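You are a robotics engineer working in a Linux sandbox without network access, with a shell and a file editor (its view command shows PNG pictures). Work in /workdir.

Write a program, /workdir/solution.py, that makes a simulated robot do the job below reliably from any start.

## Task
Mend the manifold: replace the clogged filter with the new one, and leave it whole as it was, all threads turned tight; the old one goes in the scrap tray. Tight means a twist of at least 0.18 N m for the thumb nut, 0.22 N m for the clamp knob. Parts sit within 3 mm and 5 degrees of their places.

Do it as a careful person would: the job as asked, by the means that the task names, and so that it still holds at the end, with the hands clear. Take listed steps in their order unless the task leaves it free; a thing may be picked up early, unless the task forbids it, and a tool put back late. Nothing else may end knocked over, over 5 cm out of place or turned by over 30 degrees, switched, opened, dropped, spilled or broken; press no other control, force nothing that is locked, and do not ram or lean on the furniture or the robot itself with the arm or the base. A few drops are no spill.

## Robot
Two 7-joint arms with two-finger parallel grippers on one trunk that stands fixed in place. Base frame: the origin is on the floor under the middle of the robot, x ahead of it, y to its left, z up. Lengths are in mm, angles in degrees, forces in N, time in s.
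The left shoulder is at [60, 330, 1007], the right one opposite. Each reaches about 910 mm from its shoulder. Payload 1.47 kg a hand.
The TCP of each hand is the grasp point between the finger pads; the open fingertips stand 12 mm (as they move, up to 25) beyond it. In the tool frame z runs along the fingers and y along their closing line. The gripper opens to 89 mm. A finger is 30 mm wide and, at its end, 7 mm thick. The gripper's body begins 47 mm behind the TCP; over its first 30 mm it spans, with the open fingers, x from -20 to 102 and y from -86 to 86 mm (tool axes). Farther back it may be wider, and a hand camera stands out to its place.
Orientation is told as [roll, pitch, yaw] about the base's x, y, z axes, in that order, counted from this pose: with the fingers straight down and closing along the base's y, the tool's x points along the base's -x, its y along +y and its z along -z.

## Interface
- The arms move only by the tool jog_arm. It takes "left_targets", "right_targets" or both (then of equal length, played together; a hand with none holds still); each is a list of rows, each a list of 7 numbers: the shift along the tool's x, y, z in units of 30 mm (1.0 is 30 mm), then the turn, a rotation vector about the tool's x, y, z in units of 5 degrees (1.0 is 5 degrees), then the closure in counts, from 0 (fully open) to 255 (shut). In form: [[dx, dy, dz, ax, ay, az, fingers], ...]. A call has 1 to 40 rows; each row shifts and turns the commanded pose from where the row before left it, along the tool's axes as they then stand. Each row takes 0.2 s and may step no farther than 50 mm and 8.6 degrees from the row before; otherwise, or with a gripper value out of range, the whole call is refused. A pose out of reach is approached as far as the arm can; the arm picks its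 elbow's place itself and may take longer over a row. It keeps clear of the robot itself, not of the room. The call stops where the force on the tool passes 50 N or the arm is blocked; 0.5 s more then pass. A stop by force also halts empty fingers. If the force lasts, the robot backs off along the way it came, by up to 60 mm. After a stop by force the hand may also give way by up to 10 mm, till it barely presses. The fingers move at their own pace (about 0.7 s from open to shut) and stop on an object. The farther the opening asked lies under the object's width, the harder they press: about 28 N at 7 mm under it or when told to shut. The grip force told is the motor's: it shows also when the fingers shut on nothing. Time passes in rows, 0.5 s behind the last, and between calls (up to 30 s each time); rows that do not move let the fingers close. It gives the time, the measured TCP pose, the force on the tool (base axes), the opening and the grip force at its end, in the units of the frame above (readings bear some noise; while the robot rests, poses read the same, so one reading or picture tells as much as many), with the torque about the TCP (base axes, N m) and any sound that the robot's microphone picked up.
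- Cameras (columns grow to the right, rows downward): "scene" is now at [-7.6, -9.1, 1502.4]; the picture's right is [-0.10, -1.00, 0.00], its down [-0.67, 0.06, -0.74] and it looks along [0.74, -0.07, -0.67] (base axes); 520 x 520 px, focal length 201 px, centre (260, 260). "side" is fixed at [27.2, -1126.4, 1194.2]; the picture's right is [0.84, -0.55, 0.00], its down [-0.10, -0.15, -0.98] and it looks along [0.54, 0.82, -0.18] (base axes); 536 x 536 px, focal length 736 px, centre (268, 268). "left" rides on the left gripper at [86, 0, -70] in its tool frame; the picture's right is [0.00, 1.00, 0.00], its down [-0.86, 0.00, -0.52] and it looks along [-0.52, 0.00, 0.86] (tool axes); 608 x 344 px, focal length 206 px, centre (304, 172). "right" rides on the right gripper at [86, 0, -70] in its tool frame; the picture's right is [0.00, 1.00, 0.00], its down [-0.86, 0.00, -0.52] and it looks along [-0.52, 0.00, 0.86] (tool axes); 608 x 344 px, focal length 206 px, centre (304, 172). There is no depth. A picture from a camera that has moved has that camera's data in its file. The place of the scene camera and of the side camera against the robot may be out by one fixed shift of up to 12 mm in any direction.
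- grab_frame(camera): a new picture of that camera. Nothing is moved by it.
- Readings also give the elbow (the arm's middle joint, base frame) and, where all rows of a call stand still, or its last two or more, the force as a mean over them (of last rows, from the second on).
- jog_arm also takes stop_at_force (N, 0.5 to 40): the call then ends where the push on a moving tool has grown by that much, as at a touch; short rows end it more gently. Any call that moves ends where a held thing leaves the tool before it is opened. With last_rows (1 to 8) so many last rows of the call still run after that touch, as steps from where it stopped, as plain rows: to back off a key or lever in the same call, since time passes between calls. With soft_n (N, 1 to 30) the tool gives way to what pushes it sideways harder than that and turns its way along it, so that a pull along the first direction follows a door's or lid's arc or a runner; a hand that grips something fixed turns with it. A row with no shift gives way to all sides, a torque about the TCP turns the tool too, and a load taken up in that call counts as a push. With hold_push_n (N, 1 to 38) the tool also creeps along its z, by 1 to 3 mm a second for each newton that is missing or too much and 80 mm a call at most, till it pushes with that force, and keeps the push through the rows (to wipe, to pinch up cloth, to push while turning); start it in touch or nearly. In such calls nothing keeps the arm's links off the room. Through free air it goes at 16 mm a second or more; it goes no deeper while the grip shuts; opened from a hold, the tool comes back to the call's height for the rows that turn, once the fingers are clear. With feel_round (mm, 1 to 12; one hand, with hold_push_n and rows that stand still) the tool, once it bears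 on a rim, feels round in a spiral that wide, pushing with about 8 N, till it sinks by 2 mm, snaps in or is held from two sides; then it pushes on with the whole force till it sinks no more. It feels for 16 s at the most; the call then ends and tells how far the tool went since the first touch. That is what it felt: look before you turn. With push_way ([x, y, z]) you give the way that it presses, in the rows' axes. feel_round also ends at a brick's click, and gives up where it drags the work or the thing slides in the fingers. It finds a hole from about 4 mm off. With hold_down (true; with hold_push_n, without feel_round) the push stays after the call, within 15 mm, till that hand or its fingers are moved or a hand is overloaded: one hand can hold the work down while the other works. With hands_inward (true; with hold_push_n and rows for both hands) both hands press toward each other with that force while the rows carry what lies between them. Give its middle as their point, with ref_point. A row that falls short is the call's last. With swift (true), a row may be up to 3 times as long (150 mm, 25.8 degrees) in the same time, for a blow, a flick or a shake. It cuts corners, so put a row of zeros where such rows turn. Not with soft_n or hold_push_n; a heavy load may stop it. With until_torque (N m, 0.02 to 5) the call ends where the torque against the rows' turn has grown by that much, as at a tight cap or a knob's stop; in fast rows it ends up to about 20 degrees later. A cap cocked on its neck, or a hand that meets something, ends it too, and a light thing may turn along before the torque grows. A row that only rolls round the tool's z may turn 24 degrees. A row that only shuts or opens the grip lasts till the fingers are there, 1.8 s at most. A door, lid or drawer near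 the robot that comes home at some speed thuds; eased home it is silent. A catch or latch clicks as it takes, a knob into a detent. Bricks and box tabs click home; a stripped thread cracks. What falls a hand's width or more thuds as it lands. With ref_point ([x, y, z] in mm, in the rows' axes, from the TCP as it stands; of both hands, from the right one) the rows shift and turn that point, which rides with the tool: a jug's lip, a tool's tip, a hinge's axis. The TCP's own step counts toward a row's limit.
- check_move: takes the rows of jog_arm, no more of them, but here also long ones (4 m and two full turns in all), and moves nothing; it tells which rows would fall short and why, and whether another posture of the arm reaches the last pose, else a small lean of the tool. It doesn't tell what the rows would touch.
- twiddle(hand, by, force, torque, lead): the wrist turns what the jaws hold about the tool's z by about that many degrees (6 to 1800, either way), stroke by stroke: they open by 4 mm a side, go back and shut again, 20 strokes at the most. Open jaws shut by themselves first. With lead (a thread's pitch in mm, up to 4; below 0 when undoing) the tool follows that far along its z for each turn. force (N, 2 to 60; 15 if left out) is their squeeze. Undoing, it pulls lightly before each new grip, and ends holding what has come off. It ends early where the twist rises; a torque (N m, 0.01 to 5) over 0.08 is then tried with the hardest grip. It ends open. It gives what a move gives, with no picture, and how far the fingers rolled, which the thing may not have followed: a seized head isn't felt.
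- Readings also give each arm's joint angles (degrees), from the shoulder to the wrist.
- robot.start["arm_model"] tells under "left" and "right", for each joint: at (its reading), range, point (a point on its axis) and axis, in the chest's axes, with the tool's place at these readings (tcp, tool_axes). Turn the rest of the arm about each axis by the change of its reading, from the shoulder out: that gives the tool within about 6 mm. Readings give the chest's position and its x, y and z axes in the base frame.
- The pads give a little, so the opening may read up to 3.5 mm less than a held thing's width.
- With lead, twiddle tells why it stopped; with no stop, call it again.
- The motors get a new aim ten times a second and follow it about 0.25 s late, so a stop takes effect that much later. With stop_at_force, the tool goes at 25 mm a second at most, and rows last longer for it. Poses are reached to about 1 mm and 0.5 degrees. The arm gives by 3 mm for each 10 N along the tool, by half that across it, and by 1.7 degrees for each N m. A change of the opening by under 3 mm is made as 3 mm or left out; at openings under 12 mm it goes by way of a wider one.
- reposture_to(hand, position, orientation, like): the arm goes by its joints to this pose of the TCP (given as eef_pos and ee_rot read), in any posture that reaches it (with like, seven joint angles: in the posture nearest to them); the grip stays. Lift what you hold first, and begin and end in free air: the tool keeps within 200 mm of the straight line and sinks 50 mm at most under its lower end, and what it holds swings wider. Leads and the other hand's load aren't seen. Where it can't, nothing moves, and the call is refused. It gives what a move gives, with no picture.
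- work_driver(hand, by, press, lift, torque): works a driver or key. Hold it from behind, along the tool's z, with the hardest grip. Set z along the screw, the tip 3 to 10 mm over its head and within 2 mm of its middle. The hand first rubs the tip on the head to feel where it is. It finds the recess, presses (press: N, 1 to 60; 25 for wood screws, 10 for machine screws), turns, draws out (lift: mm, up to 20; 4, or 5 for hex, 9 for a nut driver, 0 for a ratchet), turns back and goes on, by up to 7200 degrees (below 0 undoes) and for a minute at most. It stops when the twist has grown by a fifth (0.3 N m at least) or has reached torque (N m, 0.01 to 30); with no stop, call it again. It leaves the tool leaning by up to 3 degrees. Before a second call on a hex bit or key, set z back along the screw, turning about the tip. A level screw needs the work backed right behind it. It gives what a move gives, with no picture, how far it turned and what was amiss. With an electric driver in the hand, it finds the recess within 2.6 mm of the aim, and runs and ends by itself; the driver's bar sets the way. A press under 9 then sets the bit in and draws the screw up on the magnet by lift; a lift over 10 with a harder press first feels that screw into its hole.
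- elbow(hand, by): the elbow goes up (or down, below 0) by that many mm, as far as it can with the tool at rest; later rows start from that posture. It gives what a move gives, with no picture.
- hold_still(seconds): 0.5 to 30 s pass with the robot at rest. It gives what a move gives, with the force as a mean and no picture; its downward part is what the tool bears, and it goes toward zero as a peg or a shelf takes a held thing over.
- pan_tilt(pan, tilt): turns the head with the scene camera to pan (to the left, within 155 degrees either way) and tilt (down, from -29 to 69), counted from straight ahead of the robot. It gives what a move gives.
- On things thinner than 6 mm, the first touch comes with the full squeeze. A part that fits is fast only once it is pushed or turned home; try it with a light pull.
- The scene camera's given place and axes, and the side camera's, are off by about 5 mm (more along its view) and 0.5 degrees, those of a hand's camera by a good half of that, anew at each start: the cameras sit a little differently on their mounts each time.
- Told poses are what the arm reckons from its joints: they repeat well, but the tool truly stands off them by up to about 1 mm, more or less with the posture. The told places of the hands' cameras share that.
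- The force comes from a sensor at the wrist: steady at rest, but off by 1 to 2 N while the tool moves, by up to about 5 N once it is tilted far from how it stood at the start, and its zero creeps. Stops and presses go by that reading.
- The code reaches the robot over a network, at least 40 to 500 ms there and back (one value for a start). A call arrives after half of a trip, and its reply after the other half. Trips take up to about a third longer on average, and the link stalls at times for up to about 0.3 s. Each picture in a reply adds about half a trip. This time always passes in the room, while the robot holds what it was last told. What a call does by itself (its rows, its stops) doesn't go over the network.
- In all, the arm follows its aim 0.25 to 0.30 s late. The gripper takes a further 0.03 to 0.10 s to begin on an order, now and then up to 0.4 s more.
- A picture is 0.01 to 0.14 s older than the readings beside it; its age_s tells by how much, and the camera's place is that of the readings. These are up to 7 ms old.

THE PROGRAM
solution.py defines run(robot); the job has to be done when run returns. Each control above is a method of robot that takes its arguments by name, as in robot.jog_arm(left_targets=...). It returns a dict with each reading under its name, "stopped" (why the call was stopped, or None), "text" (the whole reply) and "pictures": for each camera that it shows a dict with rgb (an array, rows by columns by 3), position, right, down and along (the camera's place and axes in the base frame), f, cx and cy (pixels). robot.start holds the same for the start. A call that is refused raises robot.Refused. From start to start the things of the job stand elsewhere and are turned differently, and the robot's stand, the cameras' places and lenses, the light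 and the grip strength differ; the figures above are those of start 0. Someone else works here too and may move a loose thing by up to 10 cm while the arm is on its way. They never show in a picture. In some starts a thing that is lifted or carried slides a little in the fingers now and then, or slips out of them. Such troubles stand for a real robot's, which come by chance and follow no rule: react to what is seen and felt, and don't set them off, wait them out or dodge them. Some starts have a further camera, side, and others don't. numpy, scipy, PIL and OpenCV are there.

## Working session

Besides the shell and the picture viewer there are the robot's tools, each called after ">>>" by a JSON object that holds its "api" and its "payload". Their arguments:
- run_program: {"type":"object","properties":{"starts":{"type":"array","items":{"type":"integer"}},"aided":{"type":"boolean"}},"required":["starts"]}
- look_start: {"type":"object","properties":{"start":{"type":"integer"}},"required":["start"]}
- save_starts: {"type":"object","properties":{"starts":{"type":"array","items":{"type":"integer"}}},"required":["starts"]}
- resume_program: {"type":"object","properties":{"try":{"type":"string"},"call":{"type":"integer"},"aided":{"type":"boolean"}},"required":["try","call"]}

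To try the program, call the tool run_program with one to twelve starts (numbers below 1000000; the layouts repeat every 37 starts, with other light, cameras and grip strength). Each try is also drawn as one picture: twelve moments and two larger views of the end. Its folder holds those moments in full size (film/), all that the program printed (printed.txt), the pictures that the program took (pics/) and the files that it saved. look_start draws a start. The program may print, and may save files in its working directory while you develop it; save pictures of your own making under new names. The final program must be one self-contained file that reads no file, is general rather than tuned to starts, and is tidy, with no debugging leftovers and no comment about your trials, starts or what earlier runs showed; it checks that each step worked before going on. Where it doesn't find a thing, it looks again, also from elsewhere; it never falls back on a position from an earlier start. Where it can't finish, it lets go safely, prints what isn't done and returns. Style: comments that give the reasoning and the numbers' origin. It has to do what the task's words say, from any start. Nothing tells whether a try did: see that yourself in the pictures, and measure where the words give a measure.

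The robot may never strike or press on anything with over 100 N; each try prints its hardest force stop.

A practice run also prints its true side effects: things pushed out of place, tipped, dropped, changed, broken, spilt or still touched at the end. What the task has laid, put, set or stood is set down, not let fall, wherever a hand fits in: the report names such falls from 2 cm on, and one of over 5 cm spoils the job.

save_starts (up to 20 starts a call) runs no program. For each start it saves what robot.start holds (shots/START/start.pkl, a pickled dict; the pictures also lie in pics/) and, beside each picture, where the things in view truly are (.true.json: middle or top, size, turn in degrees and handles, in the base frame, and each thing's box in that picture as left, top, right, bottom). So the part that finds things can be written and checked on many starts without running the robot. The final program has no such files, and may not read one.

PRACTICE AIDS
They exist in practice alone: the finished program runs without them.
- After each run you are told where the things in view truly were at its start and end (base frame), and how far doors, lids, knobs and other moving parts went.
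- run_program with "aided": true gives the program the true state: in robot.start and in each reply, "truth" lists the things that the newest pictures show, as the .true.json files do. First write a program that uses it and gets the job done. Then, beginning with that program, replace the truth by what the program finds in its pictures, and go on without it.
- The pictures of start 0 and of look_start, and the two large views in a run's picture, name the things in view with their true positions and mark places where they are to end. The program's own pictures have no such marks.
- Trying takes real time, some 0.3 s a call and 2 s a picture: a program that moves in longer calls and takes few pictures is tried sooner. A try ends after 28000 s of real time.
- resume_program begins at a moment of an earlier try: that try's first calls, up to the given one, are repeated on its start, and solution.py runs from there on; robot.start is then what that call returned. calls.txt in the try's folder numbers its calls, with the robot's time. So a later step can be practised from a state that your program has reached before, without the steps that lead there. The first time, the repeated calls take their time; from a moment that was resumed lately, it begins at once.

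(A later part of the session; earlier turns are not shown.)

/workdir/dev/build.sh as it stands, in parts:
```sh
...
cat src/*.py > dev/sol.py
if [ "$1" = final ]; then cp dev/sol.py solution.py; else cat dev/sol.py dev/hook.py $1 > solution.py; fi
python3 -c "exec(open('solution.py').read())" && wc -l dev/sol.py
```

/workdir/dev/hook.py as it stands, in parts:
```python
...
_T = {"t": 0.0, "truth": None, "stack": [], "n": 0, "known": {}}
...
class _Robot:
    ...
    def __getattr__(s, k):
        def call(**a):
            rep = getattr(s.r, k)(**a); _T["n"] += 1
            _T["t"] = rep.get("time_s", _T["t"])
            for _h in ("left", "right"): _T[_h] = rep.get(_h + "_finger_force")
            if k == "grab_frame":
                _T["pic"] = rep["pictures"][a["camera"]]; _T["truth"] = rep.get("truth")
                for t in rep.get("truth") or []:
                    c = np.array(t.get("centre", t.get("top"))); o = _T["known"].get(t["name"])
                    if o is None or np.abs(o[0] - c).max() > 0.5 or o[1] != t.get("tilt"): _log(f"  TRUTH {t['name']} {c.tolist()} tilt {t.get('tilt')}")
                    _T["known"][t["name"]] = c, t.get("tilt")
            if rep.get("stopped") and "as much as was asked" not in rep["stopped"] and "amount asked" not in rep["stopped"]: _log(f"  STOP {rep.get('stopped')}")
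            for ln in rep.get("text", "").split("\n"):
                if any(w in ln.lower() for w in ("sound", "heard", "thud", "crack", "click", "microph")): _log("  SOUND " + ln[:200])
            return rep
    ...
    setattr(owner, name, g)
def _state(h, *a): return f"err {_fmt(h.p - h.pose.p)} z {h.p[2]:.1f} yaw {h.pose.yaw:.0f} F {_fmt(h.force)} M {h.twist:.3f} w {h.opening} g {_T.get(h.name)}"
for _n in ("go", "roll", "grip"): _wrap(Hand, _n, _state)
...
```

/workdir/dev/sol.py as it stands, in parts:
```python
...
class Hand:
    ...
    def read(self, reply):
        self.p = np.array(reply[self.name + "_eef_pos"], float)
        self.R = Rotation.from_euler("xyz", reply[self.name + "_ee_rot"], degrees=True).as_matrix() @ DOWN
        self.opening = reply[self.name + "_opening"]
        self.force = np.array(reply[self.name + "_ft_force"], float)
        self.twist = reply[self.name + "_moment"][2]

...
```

>>> {"api": "run_program", "payload": {"starts": [42,49,50,51,52,53,54,55,56,57,58,59], "aided": true}}

```text
start 42: the program ran to its end; ended at 823 s after 438 calls; force stops 0; side effects: none; picture: runs/058_start42/film.png
truly, at the start (base frame, mm): bowl seal middle [640.0, 50.0, 782.0], turned -90.0 degrees; new filter middle [715.0, -45.0, 770.0], turned -71.0 degrees; filter bowl middle [640.0, 50.0, 831.0], turned -90.0 degrees; fiber washer middle [640.0, 50.0, 880.0], turned -90.0 degrees; clamp knob middle [640.0, 50.0, 894.0], turned -90.0 degrees; scrap top [661.0, 418.0, 744.0], turned -74.0 degrees
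truly, at the end (base frame, mm): bowl seal middle [640.0, 50.0, 782.0], turned -90.0 degrees; new filter middle [715.0, -45.0, 770.0], turned -71.0 degrees; end disc middle [719.0, 285.0, 743.0], turned 133.0 degrees; filter bowl middle [761.0, 300.0, 787.0], turned -82.0 degrees; fiber washer middle [580.0, -90.0, 742.0], turned -124.0 degrees; thumb nut middle [580.0, 269.0, 745.0], turned -173.0 degrees; clamp knob middle [580.0, 190.0, 752.0], turned 176.0 degrees; clogged filter middle [640.0, 50.0, 818.0], turned -91.0 degrees; scrap top [661.0, 418.0, 744.0], turned -74.0 degrees; scrap tray middle [661.0, 418.0, 755.0], turned -74.0 degrees
inject fiber washer 79 off #119; Note: the fiber washer slipped from the fingers.
inject end disc 26 off #259; Note: the end disc slipped from the fingers.
Stopped: the end disc is out of reach.
Not done: take off the end disc; put the clogged filter in the scrap tray; fit the new filter; fit the end disc; fit the thumb nut; fit the filter bowl; fit the fiber washer; fit the clamp knob.
t 822.6 calls 438 views 62 cpu 34

start 49: the program ran to its end; ended at 1166 s after 520 calls; force stops 0; side effects: mf knob on the floor; picture: runs/058_start49/film.png
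truly, at the start (base frame, mm): bowl seal middle [690.0, -50.0, 782.0], turned -90.0 degrees; new filter middle [770.0, -395.0, 770.0], turned -107.0 degrees; filter bowl middle [690.0, -50.0, 831.0], turned -90.0 degrees; fiber washer middle [690.0, -50.0, 880.0], turned -90.0 degrees; clamp knob middle [690.0, -50.0, 894.0], turned -90.0 degrees; scrap top [680.0, 163.0, 744.0], turned -121.0 degrees
truly, at the end (base frame, mm): bowl seal middle [690.0, -50.0, 782.0], turned -86.0 degrees; new filter middle [770.0, -395.0, 770.0], turned -107.0 degrees; filter bowl middle [690.0, -50.0, 831.0], turned -71.0 degrees; fiber washer middle [690.0, -50.0, 880.0], turned -71.0 degrees; clamp knob middle [-841.0, -1949.0, 19.0], turned -144.0 degrees; scrap top [681.0, 163.0, 744.0], turned -121.0 degrees; scrap tray middle [681.0, 163.0, 755.0], turned -121.0 degrees
inject clamp knob 12 off #99; Note: the clamp knob slipped from the fingers.
Note: the right arm fell short of a pose.
Note: the right arm fell short of a pose.
Note: the right arm fell short of a pose.
Note: the right arm fell short of a pose.
Stopped: could not handle the clamp knob.
Not done: take off the clamp knob; take off the fiber washer; take off the filter bowl; take off the thumb nut; take off the end disc; put the clogged filter in the scrap tray; fit the new filter; fit the end disc; fit the thumb nut; fit the filter bowl; fit the fiber washer; fit the clamp knob.
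t 1165.8 calls 520 views 105 cpu 156

start 50: the program ran to its end; ended at 1530 s after 890 calls; force stops 0; side effects: none; picture: runs/058_start50/film.png
truly, at the start (base frame, mm): bowl seal middle [640.0, 50.0, 782.0], turned -90.0 degrees; new filter middle [672.0, -106.0, 770.0], turned -147.0 degrees; filter bowl middle [640.0, 50.0, 831.0], turned -90.0 degrees; fiber washer middle [640.0, 50.0, 880.0], turned -90.0 degrees; clamp knob middle [640.0, 50.0, 894.0], turned -90.0 degrees; scrap top [653.0, 340.0, 744.0], turned -61.0 degrees
truly, at the end (base frame, mm): bowl seal middle [640.0, 50.0, 782.0], turned -90.0 degrees; new filter middle [639.0, 49.0, 818.0], turned -66.0 degrees; filter bowl middle [641.0, 50.0, 831.0], turned -136.0 degrees; fiber washer middle [640.0, 50.0, 880.0], turned -91.0 degrees; clamp knob middle [640.0, 50.0, 894.0], turned -49.0 degrees; clogged filter middle [653.0, 339.0, 774.0], turned -78.0 degrees; scrap top [653.0, 340.0, 744.0], turned -61.0 degrees; scrap tray middle [653.0, 340.0, 755.0], turned -61.0 degrees
inject thumb nut 31 off #210; Note: the thumb nut slipped from the fingers.
inject end disc 69 off #266; Note: the end disc slipped from the fingers.
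inject new filter 73 off #350; Note: the new filter slipped from the fingers.
inject clamp knob 111 off #665; Note: the clamp knob slipped from the fingers.
t 1530.3 calls 890 views 151 cpu 80

start 51: the program ran to its end; ended at 269 s after 161 calls; force stops 0; side effects: mf knob on the floor; picture: runs/058_start51/film.png
truly, at the start (base frame, mm): bowl seal middle [640.0, 50.0, 782.0], turned -90.0 degrees; new filter middle [575.0, -94.0, 770.0], turned 122.0 degrees; filter bowl middle [640.0, 50.0, 831.0], turned -90.0 degrees; fiber washer middle [640.0, 50.0, 880.0], turned -90.0 degrees; clamp knob middle [640.0, 50.0, 894.0], turned -90.0 degrees; scrap top [798.0, 374.0, 744.0], turned -71.0 degrees
truly, at the end (base frame, mm): bowl seal middle [640.0, 50.0, 782.0], turned -90.0 degrees; new filter middle [575.0, -94.0, 770.0], turned 122.0 degrees; filter bowl middle [640.0, 50.0, 831.0], turned -90.0 degrees; fiber washer middle [640.0, 50.0, 880.0], turned -90.0 degrees; clamp knob middle [42.0, 278.0, 12.0], turned -110.0 degrees; scrap top [798.0, 374.0, 744.0], turned -71.0 degrees
inject clamp knob 59 off #100; Note: the clamp knob slipped from the fingers.
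Note: the left arm fell short of a pose.
Note: the left arm fell short of a pose.
Note: the left arm fell short of a pose.
Note: the left arm fell short of a pose.
Note: the left arm fell short of a pose.
Note: the left arm fell short of a pose.
Note: the left arm fell short of a pose.
Note: the left arm fell short of a pose.
Note: the left arm fell short of a pose.
Note: the left arm fell short of a pose.
Note: the left arm fell short of a pose.
Stopped: could not handle the clamp knob.
Not done: take off the clamp knob; take off the fiber washer; take off the filter bowl; take off the thumb nut; take off the end disc; put the clogged filter in the scrap tray; fit the new filter; fit the end disc; fit the thumb nut; fit the filter bowl; fit the fiber washer; fit the clamp knob.
t 269.4 calls 161 views 20 cpu 14

start 52: the program ran to its end; ended at 311 s after 170 calls; force stops 0; side effects: none; picture: runs/058_start52/film.png
truly, at the start (base frame, mm): bowl seal middle [640.0, 0.0, 782.0], turned -90.0 degrees; new filter middle [703.0, -281.0, 770.0], turned 79.0 degrees; filter bowl middle [640.0, 0.0, 831.0], turned -90.0 degrees; fiber washer middle [640.0, 0.0, 880.0], turned -90.0 degrees; clamp knob middle [640.0, 0.0, 894.0], turned -90.0 degrees; scrap top [662.0, 263.0, 744.0], turned -71.0 degrees
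truly, at the end (base frame, mm): bowl seal middle [640.0, 0.0, 782.0], turned -90.0 degrees; new filter middle [703.0, -281.0, 770.0], turned 79.0 degrees; filter bowl middle [640.0, 0.0, 831.0], turned -90.0 degrees; fiber washer middle [640.0, 0.0, 880.0], turned -90.0 degrees; clamp knob middle [734.0, 184.0, 755.0], turned -147.0 degrees; scrap top [662.0, 263.0, 744.0], turned -72.0 degrees; scrap tray middle [662.0, 263.0, 755.0], turned -72.0 degrees
inject clamp knob 39 off #100; Note: the clamp knob slipped from the fingers.
Stopped: the clamp knob is out of reach.
Not done: take off the clamp knob; take off the fiber washer; take off the filter bowl; take off the thumb nut; take off the end disc; put the clogged filter in the scrap tray; fit the new filter; fit the end disc; fit the thumb nut; fit the filter bowl; fit the fiber washer; fit the clamp knob.
t 311.1 calls 170 views 31 cpu 30

start 53: the program ran to its end; ended at 1060 s after 549 calls; force stops 0; side effects: none; picture: runs/058_start53/film.png
truly, at the start (base frame, mm): bowl seal middle [640.0, -100.0, 782.0], turned -90.0 degrees; new filter middle [743.0, -312.0, 770.0], turned -57.0 degrees; filter bowl middle [640.0, -100.0, 831.0], turned -90.0 degrees; fiber washer middle [640.0, -100.0, 880.0], turned -90.0 degrees; clamp knob middle [640.0, -100.0, 894.0], turned -90.0 degrees; scrap top [675.0, 145.0, 744.0], turned -99.0 degrees
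truly, at the end (base frame, mm): bowl seal middle [640.0, -100.0, 782.0], turned -87.0 degrees; new filter middle [743.0, -312.0, 770.0], turned -57.0 degrees; filter bowl middle [580.0, -480.0, 787.0], turned -83.0 degrees; fiber washer middle [580.0, -330.0, 742.0], turned -69.0 degrees; thumb nut middle [650.0, -280.0, 745.0], turned 166.0 degrees; clamp knob middle [580.0, -250.0, 752.0], turned -74.0 degrees; clogged filter middle [640.0, -100.0, 818.0], turned -90.0 degrees; scrap top [675.0, 145.0, 744.0], turned -99.0 degrees
inject clamp knob 100 off #99; Note: the clamp knob slipped from the fingers.
inject fiber washer 104 off #188; Note: the fiber washer slipped from the fingers.
inject thumb nut 121 off #307; Note: the thumb nut slipped from the fingers.
inject end disc 14 off #351; Note: the end disc slipped from the fingers.
Stopped: could not handle the end disc.
Not done: take off the end disc; put the clogged filter in the scrap tray; fit the new filter; fit the end disc; fit the thumb nut; fit the filter bowl; fit the fiber washer; fit the clamp knob.
t 1060.1 calls 549 views 80 cpu 48

start 54: the program ran to its end; ended at 598 s after 297 calls; force stops 0; side effects: mf bowl on the floor; picture: runs/058_start54/film.png
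truly, at the start (base frame, mm): bowl seal middle [690.0, 50.0, 782.0], turned -90.0 degrees; new filter middle [685.0, -110.0, 770.0], turned 48.0 degrees; filter bowl middle [690.0, 50.0, 831.0], turned -90.0 degrees; fiber washer middle [690.0, 50.0, 880.0], turned -90.0 degrees; clamp knob middle [690.0, 50.0, 894.0], turned -90.0 degrees; scrap top [726.0, 390.0, 744.0], turned -89.0 degrees
truly, at the end (base frame, mm): bowl seal middle [690.0, 49.0, 782.0], turned -90.0 degrees; new filter middle [685.0, -110.0, 770.0], turned 48.0 degrees; filter bowl middle [165.0, 396.0, 25.0], turned -34.0 degrees; fiber washer middle [711.0, 200.0, 742.0], turned -2.0 degrees; clamp knob middle [630.0, 190.0, 752.0], turned 176.0 degrees; clogged filter middle [690.0, 50.0, 818.0], turned -90.0 degrees; scrap top [728.0, 392.0, 744.0], turned -89.0 degrees; scrap tray middle [728.0, 392.0, 755.0], turned -89.0 degrees
inject fiber washer 87 off #120; Note: the fiber washer slipped from the fingers.
inject filter bowl 111 off #166; Note: the filter bowl slipped from the fingers.
Note: the filter bowl slipped from the fingers.
Stopped: the filter bowl is out of reach.
Not done: take off the filter bowl; take off the thumb nut; take off the end disc; put the clogged filter in the scrap tray; fit the new filter; fit the end disc; fit the thumb nut; fit the filter bowl; fit the fiber washer; fit the clamp knob.
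t 597.6 calls 297 views 68 cpu 124

start 55: the program ran to its end; ended at 308 s after 191 calls; force stops 0; side effects: none; picture: runs/058_start55/film.png
truly, at the start (base frame, mm): bowl seal middle [640.0, -50.0, 782.0], turned -90.0 degrees; new filter middle [723.0, -433.0, 770.0], turned -27.0 degrees; filter bowl middle [640.0, -50.0, 831.0], turned -90.0 degrees; fiber washer middle [640.0, -50.0, 880.0], turned -90.0 degrees; clamp knob middle [640.0, -50.0, 894.0], turned -90.0 degrees; scrap top [717.0, 252.0, 744.0], turned -83.0 degrees
truly, at the end (base frame, mm): bowl seal middle [640.0, -50.0, 782.0], turned -90.0 degrees; new filter middle [723.0, -433.0, 770.0], turned -27.0 degrees; end disc middle [640.0, -50.0, 851.0], turned -90.0 degrees; filter bowl middle [184.0, 119.0, 71.0], turned 80.0 degrees; fiber washer middle [661.0, -200.0, 742.0], turned -88.0 degrees; thumb nut middle [640.0, -50.0, 859.0], turned -90.0 degrees; clamp knob middle [581.0, -190.0, 752.0], turned 169.0 degrees; clogged filter middle [640.0, -50.0, 818.0], turned -90.0 degrees; scrap top [717.0, 252.0, 744.0], turned -83.0 degrees; leaflet middle [905.0, 41.0, 873.0], turned -91.0 degrees; scrap tray middle [717.0, 252.0, 755.0], turned -83.0 degrees
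inject filter bowl 65 off #139; Note: the filter bowl slipped from the fingers.
Note: the right arm fell short of a pose.
Note: the right arm fell short of a pose.
Note: the right arm fell short of a pose.
Note: the right arm fell short of a pose.
Note: the right arm fell short of a pose.
Note: the right arm fell short of a pose.
Note: the right arm fell short of a pose.
Note: the right arm fell short of a pose.
Note: the right arm fell short of a pose.
Note: the right arm fell short of a pose.
Note: the right arm fell short of a pose.
Stopped: could not handle the filter bowl.
Not done: take off the filter bowl; take off the thumb nut; take off the end disc; put the clogged filter in the scrap tray; fit the new filter; fit the end disc; fit the thumb nut; fit the filter bowl; fit the fiber washer; fit the clamp knob.
The right hand is not drawn back: the right arm fell short of a pose.
t 307.9 calls 191 views 26 cpu 21

start 56: the program ran to its end; ended at 8274 s after 3562 calls; force stops 0; side effects: none; picture: runs/058_start56/film.png
truly, at the start (base frame, mm): bowl seal middle [690.0, -150.0, 782.0], turned -90.0 degrees; new filter middle [873.0, -347.0, 770.0], turned -64.0 degrees; filter bowl middle [690.0, -150.0, 831.0], turned -90.0 degrees; fiber washer middle [690.0, -150.0, 880.0], turned -90.0 degrees; clamp knob middle [690.0, -150.0, 894.0], turned -90.0 degrees; scrap top [639.0, 157.0, 744.0], turned -106.0 degrees
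truly, at the end (base frame, mm): bowl seal middle [690.0, -150.0, 782.0], turned -90.0 degrees; new filter middle [690.0, -151.0, 818.0], turned -121.0 degrees; filter bowl middle [641.0, 0.0, 787.0], turned -91.0 degrees; fiber washer middle [731.0, -300.0, 742.0], turned -88.0 degrees; clamp knob middle [639.0, -300.0, 752.0], turned 167.0 degrees; clogged filter middle [639.0, 153.0, 774.0], turned -81.0 degrees; scrap top [639.0, 157.0, 744.0], turned -106.0 degrees; scrap tray middle [639.0, 157.0, 755.0], turned -106.0 degrees
inject end disc 125 off #227; Note: the end disc slipped from the fingers.
inject new filter 81 off #301; Note: the new filter slipped from the fingers.
inject end disc 142 off #408; Note: the end disc slipped from the fingers.
inject thumb nut 116 off #476; Note: the thumb nut slipped from the fingers.
inject thumb nut 37 off #504; Note: the thumb nut slipped from the fingers.
Note: the thumb nut slipped from the fingers.
Note: the thumb nut slipped from the fingers.
Note: the thumb nut slipped from the fingers.
Note: the thumb nut slipped from the fingers.
Note: the thumb nut slipped from the fingers.
Note: the thumb nut slipped from the fingers.
Stopped: could not handle the thumb nut.
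Not done: fit the thumb nut; fit the filter bowl; fit the fiber washer; fit the clamp knob.
t 8274.1 calls 3562 views 207 cpu 71

start 57: the program ran to its end; ended at 813 s after 425 calls; force stops 0; side effects: mf knob on the floor; picture: runs/058_start57/film.png
truly, at the start (base frame, mm): bowl seal middle [640.0, -150.0, 782.0], turned -90.0 degrees; new filter middle [714.0, -28.0, 770.0], turned -7.0 degrees; filter bowl middle [640.0, -150.0, 831.0], turned -90.0 degrees; fiber washer middle [640.0, -150.0, 880.0], turned -90.0 degrees; clamp knob middle [640.0, -150.0, 894.0], turned -90.0 degrees; scrap top [617.0, 214.0, 744.0], turned -67.0 degrees
truly, at the end (base frame, mm): bowl seal middle [640.0, -150.0, 782.0], turned -90.0 degrees; new filter middle [714.0, -28.0, 770.0], turned -7.0 degrees; filter bowl middle [640.0, -150.0, 831.0], turned -90.0 degrees; fiber washer middle [640.0, -150.0, 880.0], turned -90.0 degrees; clamp knob middle [-146.0, -435.0, 19.0], turned -174.0 degrees; scrap top [617.0, 214.0, 744.0], turned -67.0 degrees; scrap tray middle [617.0, 214.0, 755.0], turned -67.0 degrees
inject clamp knob 114 off #99; Note: the clamp knob slipped from the fingers.
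Note: the right arm fell short of a pose.
Note: the right arm fell short of a pose.
Note: the right arm fell short of a pose.
Note: the right arm fell short of a pose.
Note: the right arm fell short of a pose.
Note: the right arm fell short of a pose.
Stopped: could not handle the clamp knob.
Not done: take off the clamp knob; take off the fiber washer; take off the filter bowl; take off the thumb nut; take off the end disc; put the clogged filter in the scrap tray; fit the new filter; fit the end disc; fit the thumb nut; fit the filter bowl; fit the fiber washer; fit the clamp knob.
t 812.9 calls 425 views 84 cpu 105

start 58: the program ran to its end; ended at 344 s after 216 calls; force stops 0; side effects: none; picture: runs/058_start58/film.png
truly, at the start (base frame, mm): bowl seal middle [640.0, -150.0, 782.0], turned -90.0 degrees; new filter middle [649.0, -503.0, 770.0], turned -178.0 degrees; filter bowl middle [640.0, -150.0, 831.0], turned -90.0 degrees; fiber washer middle [640.0, -150.0, 880.0], turned -90.0 degrees; clamp knob middle [640.0, -150.0, 894.0], turned -90.0 degrees; scrap top [637.0, 176.0, 744.0], turned -74.0 degrees; scrap tray middle [637.0, 176.0, 755.0], turned -74.0 degrees
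truly, at the end (base frame, mm): bowl seal middle [640.0, -150.0, 782.0], turned -90.0 degrees; new filter middle [649.0, -503.0, 770.0], turned -178.0 degrees; filter bowl middle [640.0, -150.0, 831.0], turned -90.0 degrees; fiber washer middle [640.0, -150.0, 880.0], turned -90.0 degrees; clamp knob middle [570.0, -390.0, 752.0], turned 5.0 degrees; scrap top [637.0, 176.0, 744.0], turned -74.0 degrees; scrap tray middle [637.0, 176.0, 755.0], turned -74.0 degrees
inject clamp knob 82 off #99; Note: the clamp knob slipped from the fingers.
Note: the right arm fell short of a pose.
Note: the right arm fell short of a pose.
Note: the right arm fell short of a pose.
Note: the right arm fell short of a pose.
Note: the right arm fell short of a pose.
Note: the right arm fell short of a pose.
Note: the right arm fell short of a pose.
Note: the right arm fell short of a pose.
Note: the right arm fell short of a pose.
Note: the right arm fell short of a pose.
Note: the right arm fell short of a pose.
Note: the right arm fell short of a pose.
Note: the right arm fell short of a pose.
Note: the right arm fell short of a pose.
Stopped: could not handle the fiber washer.
Not done: take off the fiber washer; take off the filter bowl; take off the thumb nut; take off the end disc; put the clogged filter in the scrap tray; fit the new filter; fit the end disc; fit the thumb nut; fit the filter bowl; fit the fiber washer; fit the clamp knob.
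t 344.1 calls 216 views 32 cpu 19

start 59: the program ran to its end; ended at 849 s after 400 calls; force stops 0; side effects: mf knob on the floor; picture: runs/058_start59/film.png
truly, at the start (base frame, mm): bowl seal middle [640.0, -150.0, 782.0], turned -90.0 degrees; new filter middle [628.0, -438.0, 770.0], turned -77.0 degrees; filter bowl middle [640.0, -150.0, 831.0], turned -90.0 degrees; fiber washer middle [640.0, -150.0, 880.0], turned -90.0 degrees; clamp knob middle [640.0, -150.0, 894.0], turned -90.0 degrees; scrap top [649.0, 105.0, 744.0], turned -55.0 degrees; scrap tray middle [649.0, 105.0, 755.0], turned -55.0 degrees
truly, at the end (base frame, mm): bowl seal middle [640.0, -150.0, 782.0], turned -92.0 degrees; new filter middle [628.0, -438.0, 770.0], turned -77.0 degrees; filter bowl middle [640.0, -150.0, 831.0], turned -96.0 degrees; fiber washer middle [640.0, -150.0, 880.0], turned -96.0 degrees; clamp knob middle [1091.0, 611.0, 19.0], turned -25.0 degrees; scrap top [649.0, 105.0, 744.0], turned -55.0 degrees
inject clamp knob 19 off #98; Note: the clamp knob slipped from the fingers.
Note: the left arm fell short of a pose.
Stopped: could not handle the clamp knob.
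Not done: take off the clamp knob; take off the fiber washer; take off the filter bowl; take off the thumb nut; take off the end disc; put the clogged filter in the scrap tray; fit the new filter; fit the end disc; fit the thumb nut; fit the filter bowl; fit the fiber washer; fit the clamp knob.
t 849.0 calls 400 views 71 cpu 83
```

```bash
cd /workdir; cat > dev/tr.sh <<'EOF'
#!/bin/bash
# tr.sh run from to [width]
awk -v a=$2 -v b=$3 '{n=substr($2,2)+0; if (n>=a && n<=b) print}' /workdir/runs/$1/trace.txt | grep -vE "match view|view[0-9]+ (left|right)|check_grip|> (best_grasp|free_spot|carry)" | cut -c9- | sed -E 's/ = True err/ T/; s/ = False err/ F/; s/\.([0-9])[0-9]/.\1/g; s/,pace=[0-9.]+//; s/,fn//g; s/ z [0-9.]+ yaw -?[0-9]+//; s/ M -?[0-9.]+//; s/ g [0-9.]+//' | awk '{$1=$1};1' | cut -c1-${4:-125}
EOF
chmod +x dev/tr.sh; for s in 49 51 55 57 58 59; do echo == $s; grep -B2 -m1 "fell short" runs/058_start$s/trace.txt | cut -c9-150; done; dev/tr.sh 058_start58 100 190 | grep -v "^#[0-9]* fit" | tail -42
```

```text
== 49
#237    view40 right
#238    go(right,([691.85 -82.86 937.42],-81.41,20),pace=35) = True err [-0.55 -0.14 0.78] z 938.2 yaw -81 F [-0.10 0.50 0.20] M 0.010 w 69.5 
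#239    ! go(right,([660.09 -21.09 937.42],-231.41,30),pace=35) Mishap the right arm fell short of a pose
== 51
#127   < best_grasp = (left,150,0,([625.99 71.26 763.58],[0.70 -0.63 0.34])) 
#129   go(left,([567.06 59.65 937.57],199.34,40),pace=35) = True err [0.14 -0.35 0.13] z 937.7 yaw 199 F [-0.30 0.20 0.30] M -0.040 w 57.7 g 0
#130   ! go(left,([638.19 60.18 937.57],124.99,0),pace=35) Mishap the left arm fell short of a pose
== 55
#158  > take_off(filter bowl,fn)
#159   go(right,([572.97 -62.96 930.13],-199.19,40),pace=35) = True err [0.23 -0.64 0.27] z 930.4 yaw -199 F [0.00 0.10 0.30] M 0.030 w 69.2 g
#160   ! go(right,([639.62 -49.92 930.13],-154.21,0),pace=35) Mishap the right arm fell short of a pose
== 57
#395   < best_grasp = (right,210,-20,([582.59 -141.37 759.21],[1.00 -0.00 0.00])) 
#397   go(right,([565.04 -158.04 920.39],-206.34,20),pace=35) = True err [0.06 -0.46 0.41] z 920.8 yaw -206 F [-0.10 0.50 0.10] M -0.020 w 57.
#398   ! go(right,([605.66 -142.43 920.39],-190.75,-20),pace=35) Mishap the right arm fell short of a pose
== 58
#141   < best_grasp = (right,165,-30,([546.23 -386.56 746.46],[0.78 -0.09 0.62])) 
#143   go(right,([542.41 -411.08 825.11],-231.64,0),pace=35) = True err [0.39 -0.02 -0.51] z 824.6 yaw -232 F [0.10 0.10 -0.40] M 0.000 w 57.0
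#144   ! go(right,([568.12 -387.01 825.11],-171.64,-30),pace=35) Mishap the right arm fell short of a pose
== 59
#396  > locate(clamp knob)
#398   > examine(clamp knob,[685.87 -148.02 759.22])
#399    ! go(left,([666.66 -145.90 928.51],172.42,60),pace=35) Mishap the left arm fell short of a pose
#164 > pick(clamp knob)
#164 < best_grasp = (right,180,-10,([546.2 -386.9 746.4],[0.7 -0.0 0.6]))
#166 go(right,([528.5 -409.7 816.6],-231.6,0)) T [-0.0 -0.4 -0.2] F [0.2 0.1 -0.5] w 57.0
#167 go(right,([562.8 -388.8 819.5],-186.6,-10)) T [-0.4 -0.2 0.4] F [0.1 0.0 -0.4] w 57.0
#168 go(right,([562.8 -388.8 778.5],-186.6,-10),touch=6) T [-0.5 0.0 0.3] F [0.4 -0.1 -0.5] w 57.0
#169 go(right,([562.8 -388.8 770.5],-186.6,-10),touch=3) T [0.3 -0.1 0.2] F [0.2 -0.1 -0.4] w 57.0
#170 grip(right,clamp knob,([546.2 -386.9 746.4],[0.7 -0.0 0.6])) T [0.3 -0.2 0.3] F [0.1 -0.2 -0.2] w 37.1
#170 > lift(right)
#171 TRUTH clamp knob [556.0, -389.0, 755.0] tilt 53
#172 go(right,([562.8 -388.8 810.5],-186.6,-10),touch=15) T [0.7 -0.0 0.0] F [0.2 0.0 -0.8] w 37.1
#173 TRUTH clamp knob [557.0, -388.0, 794.0] tilt 53
#173 < lift = right
#173 < pick = right
#173 > park(right)
#173 < free_spot = ([569.7 -389.6 740.1],([561.1 -388.6 768.0],-186.6,42.0))
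#174 go(right,([561.1 -388.6 808.0],-186.6,42.0)) T [-0.4 -0.0 0.1] F [0.2 0.1 -0.5] w 37.1
#175 TRUTH clamp knob [570.0, -390.0, 793.0] tilt 1
#175 > set_down(right,[569.7 -389.6 740.1])
#176 go(right,([561.1 -388.6 775.0],-186.6,42.0),touch=6) T [0.6 0.1 0.8] F [0.0 0.1 -0.5] w 37.1
#177 go(right,([561.1 -388.6 761.0],-186.6,42.0),touch=3) F [0.0 0.0 0.0] F [0.3 0.1 0.1] w 37.1
#177 > leave(right,clamp knob,([570.2 -389.5 743.3],[0.0 -0.0 1.0]))
#179 go(right,([561.6 -388.5 808.2],-186.8,42.0)) T [-0.5 -1.1 -0.6] F [0.2 0.1 -0.3] w 52.1
#179 < set_down = True
#180 TRUTH clamp knob [570.0, -390.0, 752.0] tilt 0
#180 < park = True
#180 > bring(fiber washer,None)
#180 > take_off(fiber washer)
#181 go(right,([561.6 -388.5 939.1],-186.8,42.0)) T [0.5 -0.4 -0.0] F [0.1 -0.1 -0.3] w 52.1
#182 ! go(right,([639.7 -149.6 939.1],-162.7,0)) Mishap the right arm fell short of a pose
#182 ! take_off(fiber washer) Mishap the right arm fell short of a pose
#182 > locate(fiber washer)
#184 > examine(fiber washer,[639.7 -149.6 880.1])
#185 ! go(right,([608.7 -133.4 927.1],-117.7,0)) Mishap the right arm fell short of a pose
#185 ! examine(fiber washer,[639.7 -149.6 880.1]) Mishap the right arm fell short of a pose
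#185 ! locate(fiber washer) Mishap the right arm fell short of a pose
#185 > locate(fiber washer)
#187 > examine(fiber washer,[639.7 -149.6 880.1])
#188 ! go(right,([608.7 -133.4 927.1],-117.7,0)) Mishap the right arm fell short of a pose
#188 ! examine(fiber washer,[639.7 -149.6 880.1]) Mishap the right arm fell short of a pose
#188 ! locate(fiber washer) Mishap the right arm fell short of a pose
#188 > locate(fiber washer)
#190 > examine(fiber washer,[639.7 -149.6 880.1])
```

```bash
cd /workdir; python3 - <<'EOF'
s=open('dev/hook.py').read()
s=s.replace('''_T[_h] = rep.get(_h + "_finger_force")''','''_T[_h] = rep.get(_h + "_finger_force"); _T[_h + "j"] = rep.get(_h + "_joint angles")''')
s=s.replace('''g {_T.get(h.name)}"''','''g {_T.get(h.name)} J {[int(x) for x in _T.get(h.name + 'j') or []]}"''')
open('dev/hook.py','w').write(s)
EOF
cat > solution.py <<'EOF'
def run(robot):
    s = robot.start
    for h in ("left", "right"): print(h, s[h + "_eef_pos"], s[h + "_ee_rot"], s[h + "_joint angles"], s[h + "_elbow"])
    print(s["text"][:1200] if "row" in s["text"] else "")
EOF
```

```text
(no output)
```

>>> {"api": "resume_program", "payload": {"try": "058_start58", "call": 182}}

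```text
start 58: the program ran to its end; ended at 313 s after 0 calls; force stops 0; side effects: none; picture: runs/059_start58/film.png
truly, at the start (base frame, mm): bowl seal middle [640.0, -150.0, 782.0], turned -90.0 degrees; new filter middle [649.0, -503.0, 770.0], turned -178.0 degrees; filter bowl middle [640.0, -150.0, 831.0], turned -90.0 degrees; fiber washer middle [640.0, -150.0, 880.0], turned -90.0 degrees; clamp knob middle [640.0, -150.0, 894.0], turned -90.0 degrees; scrap top [637.0, 176.0, 744.0], turned -74.0 degrees; scrap tray middle [637.0, 176.0, 755.0], turned -74.0 degrees
truly, at the end (base frame, mm): bowl seal middle [640.0, -150.0, 782.0], turned -90.0 degrees; new filter middle [649.0, -503.0, 770.0], turned -178.0 degrees; filter bowl middle [640.0, -150.0, 831.0], turned -90.0 degrees; fiber washer middle [640.0, -150.0, 880.0], turned -90.0 degrees; clamp knob middle [570.0, -390.0, 752.0], turned 5.0 degrees; scrap top [637.0, 176.0, 744.0], turned -74.0 degrees; leaflet middle [916.0, -278.0, 873.0], turned -80.0 degrees; scrap tray middle [637.0, 176.0, 755.0], turned -74.0 degrees
left [450.2, 400.3, 1051.4] [0.2, 0.4, 179.8] [24.0, -19.1, -29.3, 119.8, -9.2, 76.8, -2.0] [22.0, 374.9, 1299.0]
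right [625.1, -194.4, 939.3] [0.2, 7.8, -167.1] [24.8, 68.8, -72.6, 28.5, -113.3, -93.1, 164.6] [334.0, -258.9, 1098.0]
time_s: 312.6
left_eef_pos: [450.2, 400.3, 1051.4]
left_ee_rot: [0.2, 0.4, 179.8]
left_ft_force: [0.1, -0.2, 0.1]
left_moment: [0.0, 0.01, -0.01]
left_opening: 70.0
left_finger_force: 0.1
left_joint angles: [24.0, -19.1, -29.3, 119.8, -9.2, 76.8, -2.0]
left_elbow: [22.0, 374.9, 1299.0]
right_eef_pos: [625.1, -194.4, 939.3]
right_ee_rot: [0.2, 7.8, -167.1]
right_ft_force: [0.3, -0.1, -0.2]
right_moment: [0.0, 0.04, 0.0]
right_opening: 52.1
right_finger_force: 0.1
right_joint angles: [24.8, 68.8, -72.6, 28.5, -113.3, -93.1, 164.6]
right_elbow: [334.0, -258.9, 1098.0]
right hand out of reach, approached as far as the arm can: row 7 (row 7: joint 6 at its end (1 is at the shoulder); short by 15.0 mm and 3.0 degrees)
right joints allow a turn about the tool's z of: [10.0, -340.0]
chest position: [-0.1, -0.1, 1007.0]
chest axes: [[1.0, 0.0, 0.0], [0.0, 1.0, 0.0], [0.0, 0.0, 1.0]]
head pan, tilt: [-3.8, 36.8]
```

>>> {"api": "resume_program", "payload": {"try": "058_start51", "call": 130}}

```text
start 51: the program ran to its end; ended at 238 s after 0 calls; force stops 0; side effects: mf knob on the floor; picture: runs/060_start51/film.png
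truly, at the start (base frame, mm): bowl seal middle [640.0, 50.0, 782.0], turned -90.0 degrees; new filter middle [575.0, -94.0, 770.0], turned 122.0 degrees; filter bowl middle [640.0, 50.0, 831.0], turned -90.0 degrees; fiber washer middle [640.0, 50.0, 880.0], turned -90.0 degrees; clamp knob middle [640.0, 50.0, 894.0], turned -90.0 degrees; scrap top [798.0, 374.0, 744.0], turned -71.0 degrees
truly, at the end (base frame, mm): bowl seal middle [640.0, 50.0, 782.0], turned -90.0 degrees; new filter middle [575.0, -94.0, 770.0], turned 122.0 degrees; filter bowl middle [640.0, 50.0, 831.0], turned -90.0 degrees; fiber washer middle [640.0, 50.0, 880.0], turned -90.0 degrees; clamp knob middle [42.0, 278.0, 12.0], turned -110.0 degrees; scrap top [798.0, 374.0, 744.0], turned -71.0 degrees; leaflet middle [884.0, 45.0, 873.0], turned -93.0 degrees; scrap tray middle [798.0, 374.0, 755.0], turned -71.0 degrees
left [610.7, 59.8, 937.6] [-0.2, 15.4, 153.0] [21.0, 62.5, 29.0, 26.3, 152.5, -78.8, -173.4] [313.2, 206.1, 1101.9]
right [449.9, -399.9, 1051.5] [0.1, 0.1, 179.9] [25.8, -19.3, -30.5, 119.6, -10.0, 77.3, -1.0] [23.0, -378.0, 1298.0]
time_s: 238.0
left_eef_pos: [610.7, 59.8, 937.6]
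left_ee_rot: [-0.2, 15.4, 153.0]
left_ft_force: [-0.5, 0.1, 0.1]
left_moment: [-0.02, -0.07, -0.01]
left_opening: 57.7
left_finger_force: 0.0
left_joint angles: [21.0, 62.5, 29.0, 26.3, 152.5, -78.8, -173.4]
left_elbow: [313.2, 206.1, 1101.9]
left hand out of reach, approached as far as the arm can: row 8 (row 8: the arm is stretched; short by 6.0 mm and 8.0 degrees)
right_eef_pos: [449.9, -399.9, 1051.5]
right_ee_rot: [0.1, 0.1, 179.9]
right_ft_force: [0.1, -0.1, 0.2]
right_moment: [0.0, -0.01, 0.0]
right_opening: 69.7
right_finger_force: 0.1
right_joint angles: [25.8, -19.3, -30.5, 119.6, -10.0, 77.3, -1.0]
right_elbow: [23.0, -378.0, 1298.0]
left joints allow a turn about the tool's z of: [10.0, -350.0]
chest position: [0.1, -0.1, 1007.0]
chest axes: [[1.0, 0.0001, 0.0], [-0.0001, 1.0, 0.0], [0.0, 0.0, 1.0]]
head pan, tilt: [9.3, 47.1]
```

```bash
cd /workdir; for a in "42 259 440" "52 100 170" "53 351 420"; do set -- $a; echo == $1; dev/tr.sh 058_start$1 $2 $3 150 | grep -E "TRUTH (end disc|clamp knob)|< examine|< locate|best_grasp|grip\(|^#[0-9]+ !|free_spot|< (park|set_down)|take_off" | cut -c1-140 | head -${4:-26}; done
```

```text
== 42
#261 ! carry(left,([570.0 539.9 806.2],157.3,0.0)) Dropped the end disc slipped from the fingers
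#261 ! park(left) Dropped the end disc slipped from the fingers
#268 TRUTH end disc [719.0, 285.0, 743.0] tilt 180
#272 < examine = (0.2,([632.1 104.8 732.9],[0.9 -0.3 0.0]))
#281 < examine = (0.4,([715.4 287.0 756.4],[0.5 -0.8 0.0]))
#289 < examine = (0.7,([667.2 46.0 756.4],[-0.9 0.2 0.0]))
#289 < locate = None loose middle [664.3 46.8 756.4] axis [-0.9 0.2 0.0]
#289 < best_grasp = (left,195,-10,([661.4 47.6 756.4],[0.9 -0.2 -0.0]))
#306 < examine = (0.7,([679.1 55.3 778.3],[-0.9 0.0 -0.3]))
#306 < locate = None loose middle [676.3 55.3 777.4] axis [-0.9 0.0 -0.3]
#306 < best_grasp = (left,210,0,([673.4 55.3 776.5],[0.9 -0.0 0.3]))
#323 < examine = (0.6,([678.2 50.4 754.5],[0.9 -0.3 -0.2]))
#323 < locate = None loose middle [681.0 49.4 753.8] axis [0.9 -0.3 -0.2]
#323 < best_grasp = (left,195,60,([683.7 48.4 753.1],[-0.9 0.3 0.2]))
#340 < examine = (0.6,([673.1 53.3 723.2],[-0.9 0.1 0.0]))
#340 < locate = None loose middle [670.2 53.8 723.2] axis [-0.9 0.1 0.0]
#340 < best_grasp = (left,210,-10,([667.2 54.3 723.2],[0.9 -0.1 -0.0]))
#354 < examine = (0.7,([680.4 50.7 756.4],[-1.0 0.0 0.0]))
#354 < locate = None loose middle [677.4 50.8 756.4] axis [-1.0 0.0 0.0]
#354 < best_grasp = (right,210,60,([680.4 50.7 756.4],[-1.0 0.0 0.0]))
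#373 < examine = (0.6,([669.2 53.5 756.4],[-0.9 0.2 0.0]))
#373 < locate = None loose middle [666.3 54.1 756.4] axis [-0.9 0.2 0.0]
#373 < best_grasp = (right,45,-10,([669.2 53.5 756.4],[-0.9 0.2 0.0]))
#390 < examine = (0.5,([642.5 27.7 790.3],[-0.1 0.9 0.0]))
#404 < examine = (0.6,([765.9 34.1 756.4],[0.9 0.2 0.0]))
#404 < locate = None loose middle [768.8 34.8 756.4] axis [0.9 0.2 0.0]
== 52
#102 ! carry(left,([580.1 139.6 815.7],279.9,0.0)) Dropped the clamp knob slipped from the fingers
#102 ! park(left) Dropped the clamp knob slipped from the fingers
#109 TRUTH clamp knob [734.0, 184.0, 755.0] tilt 53
#113 < examine = (0.4,([641.4 46.3 740.7],[0.0 0.0 1.0]))
#121 < examine = (0.2,([480.8 5.9 788.7],[-1.0 -0.0 0.0]))
#129 < examine = (0.4,([674.6 22.9 777.3],[0.8 -0.5 -0.0]))
#135 < examine = (0.5,([646.8 3.1 749.3],[-0.3 0.3 -0.8]))
#141 < examine = (0.3,([442.7 42.3 759.7],[0.9 0.1 0.0]))
#149 < examine = (0.5,([723.1 201.2 749.1],[1.0 0.0 -0.0]))
#158 < examine = (0.4,([841.0 385.6 747.0],[-0.9 0.1 -0.0]))
#169 < examine = (0.7,([852.1 281.3 737.2],[-0.1 0.9 -0.1]))
#169 < locate = None loose middle [850.7 293.6 735.4] axis [-0.1 0.9 -0.1]
#169 ! best_grasp(clamp knob,58) Trouble the clamp knob is out of reach
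#169 ! pick(clamp knob) Trouble the clamp knob is out of reach
#169 ! bring(clamp knob,None) Trouble the clamp knob is out of reach
== 53
#353 ! carry(right,([720.4 -419.5 806.2],-157.7,0.0)) Dropped the end disc slipped from the fingers
#353 ! park(right) Dropped the end disc slipped from the fingers
#360 TRUTH end disc [808.0, -201.0, 743.0] tilt 0
#364 < examine = (0.6,([630.8 -125.3 756.4],[0.4 0.8 0.0]))
#364 < locate = None loose middle [632.2 -122.6 756.4] axis [0.4 0.8 0.0]
#364 < best_grasp = (right,135,20,([633.6 -119.9 756.4],[-0.4 -0.8 -0.0]))
#381 < examine = (0.6,([616.6 -106.7 777.1],[0.9 0.1 0.0]))
#381 < locate = None loose middle [619.5 -106.2 777.1] axis [0.9 0.1 0.0]
#381 < best_grasp = (right,180,-10,([616.6 -106.7 777.1],[0.9 0.1 0.0]))
#396 < examine = (0.7,([607.7 -107.7 775.2],[-1.0 0.0 0.0]))
#396 < locate = None loose middle [604.7 -107.6 775.2] axis [-1.0 0.0 0.0]
#396 < best_grasp = (right,195,20,([607.7 -107.7 775.2],[-1.0 0.0 0.0]))
#403 grip(right,end disc,([607.7 -107.7 783.8],[-1.0 0.0 0.0])) F [0.1 0.4 1.9] F [-3.0 -3.2 4.2] w 23.6
#415 < examine = (0.6,([604.9 -89.0 756.4],[1.0 0.0 0.0]))
#415 < locate = None loose middle [607.9 -88.8 756.4] axis [1.0 0.0 0.0]
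#415 < best_grasp = (left,210,30,([610.9 -88.7 756.4],[-1.0 -0.0 -0.0]))
```

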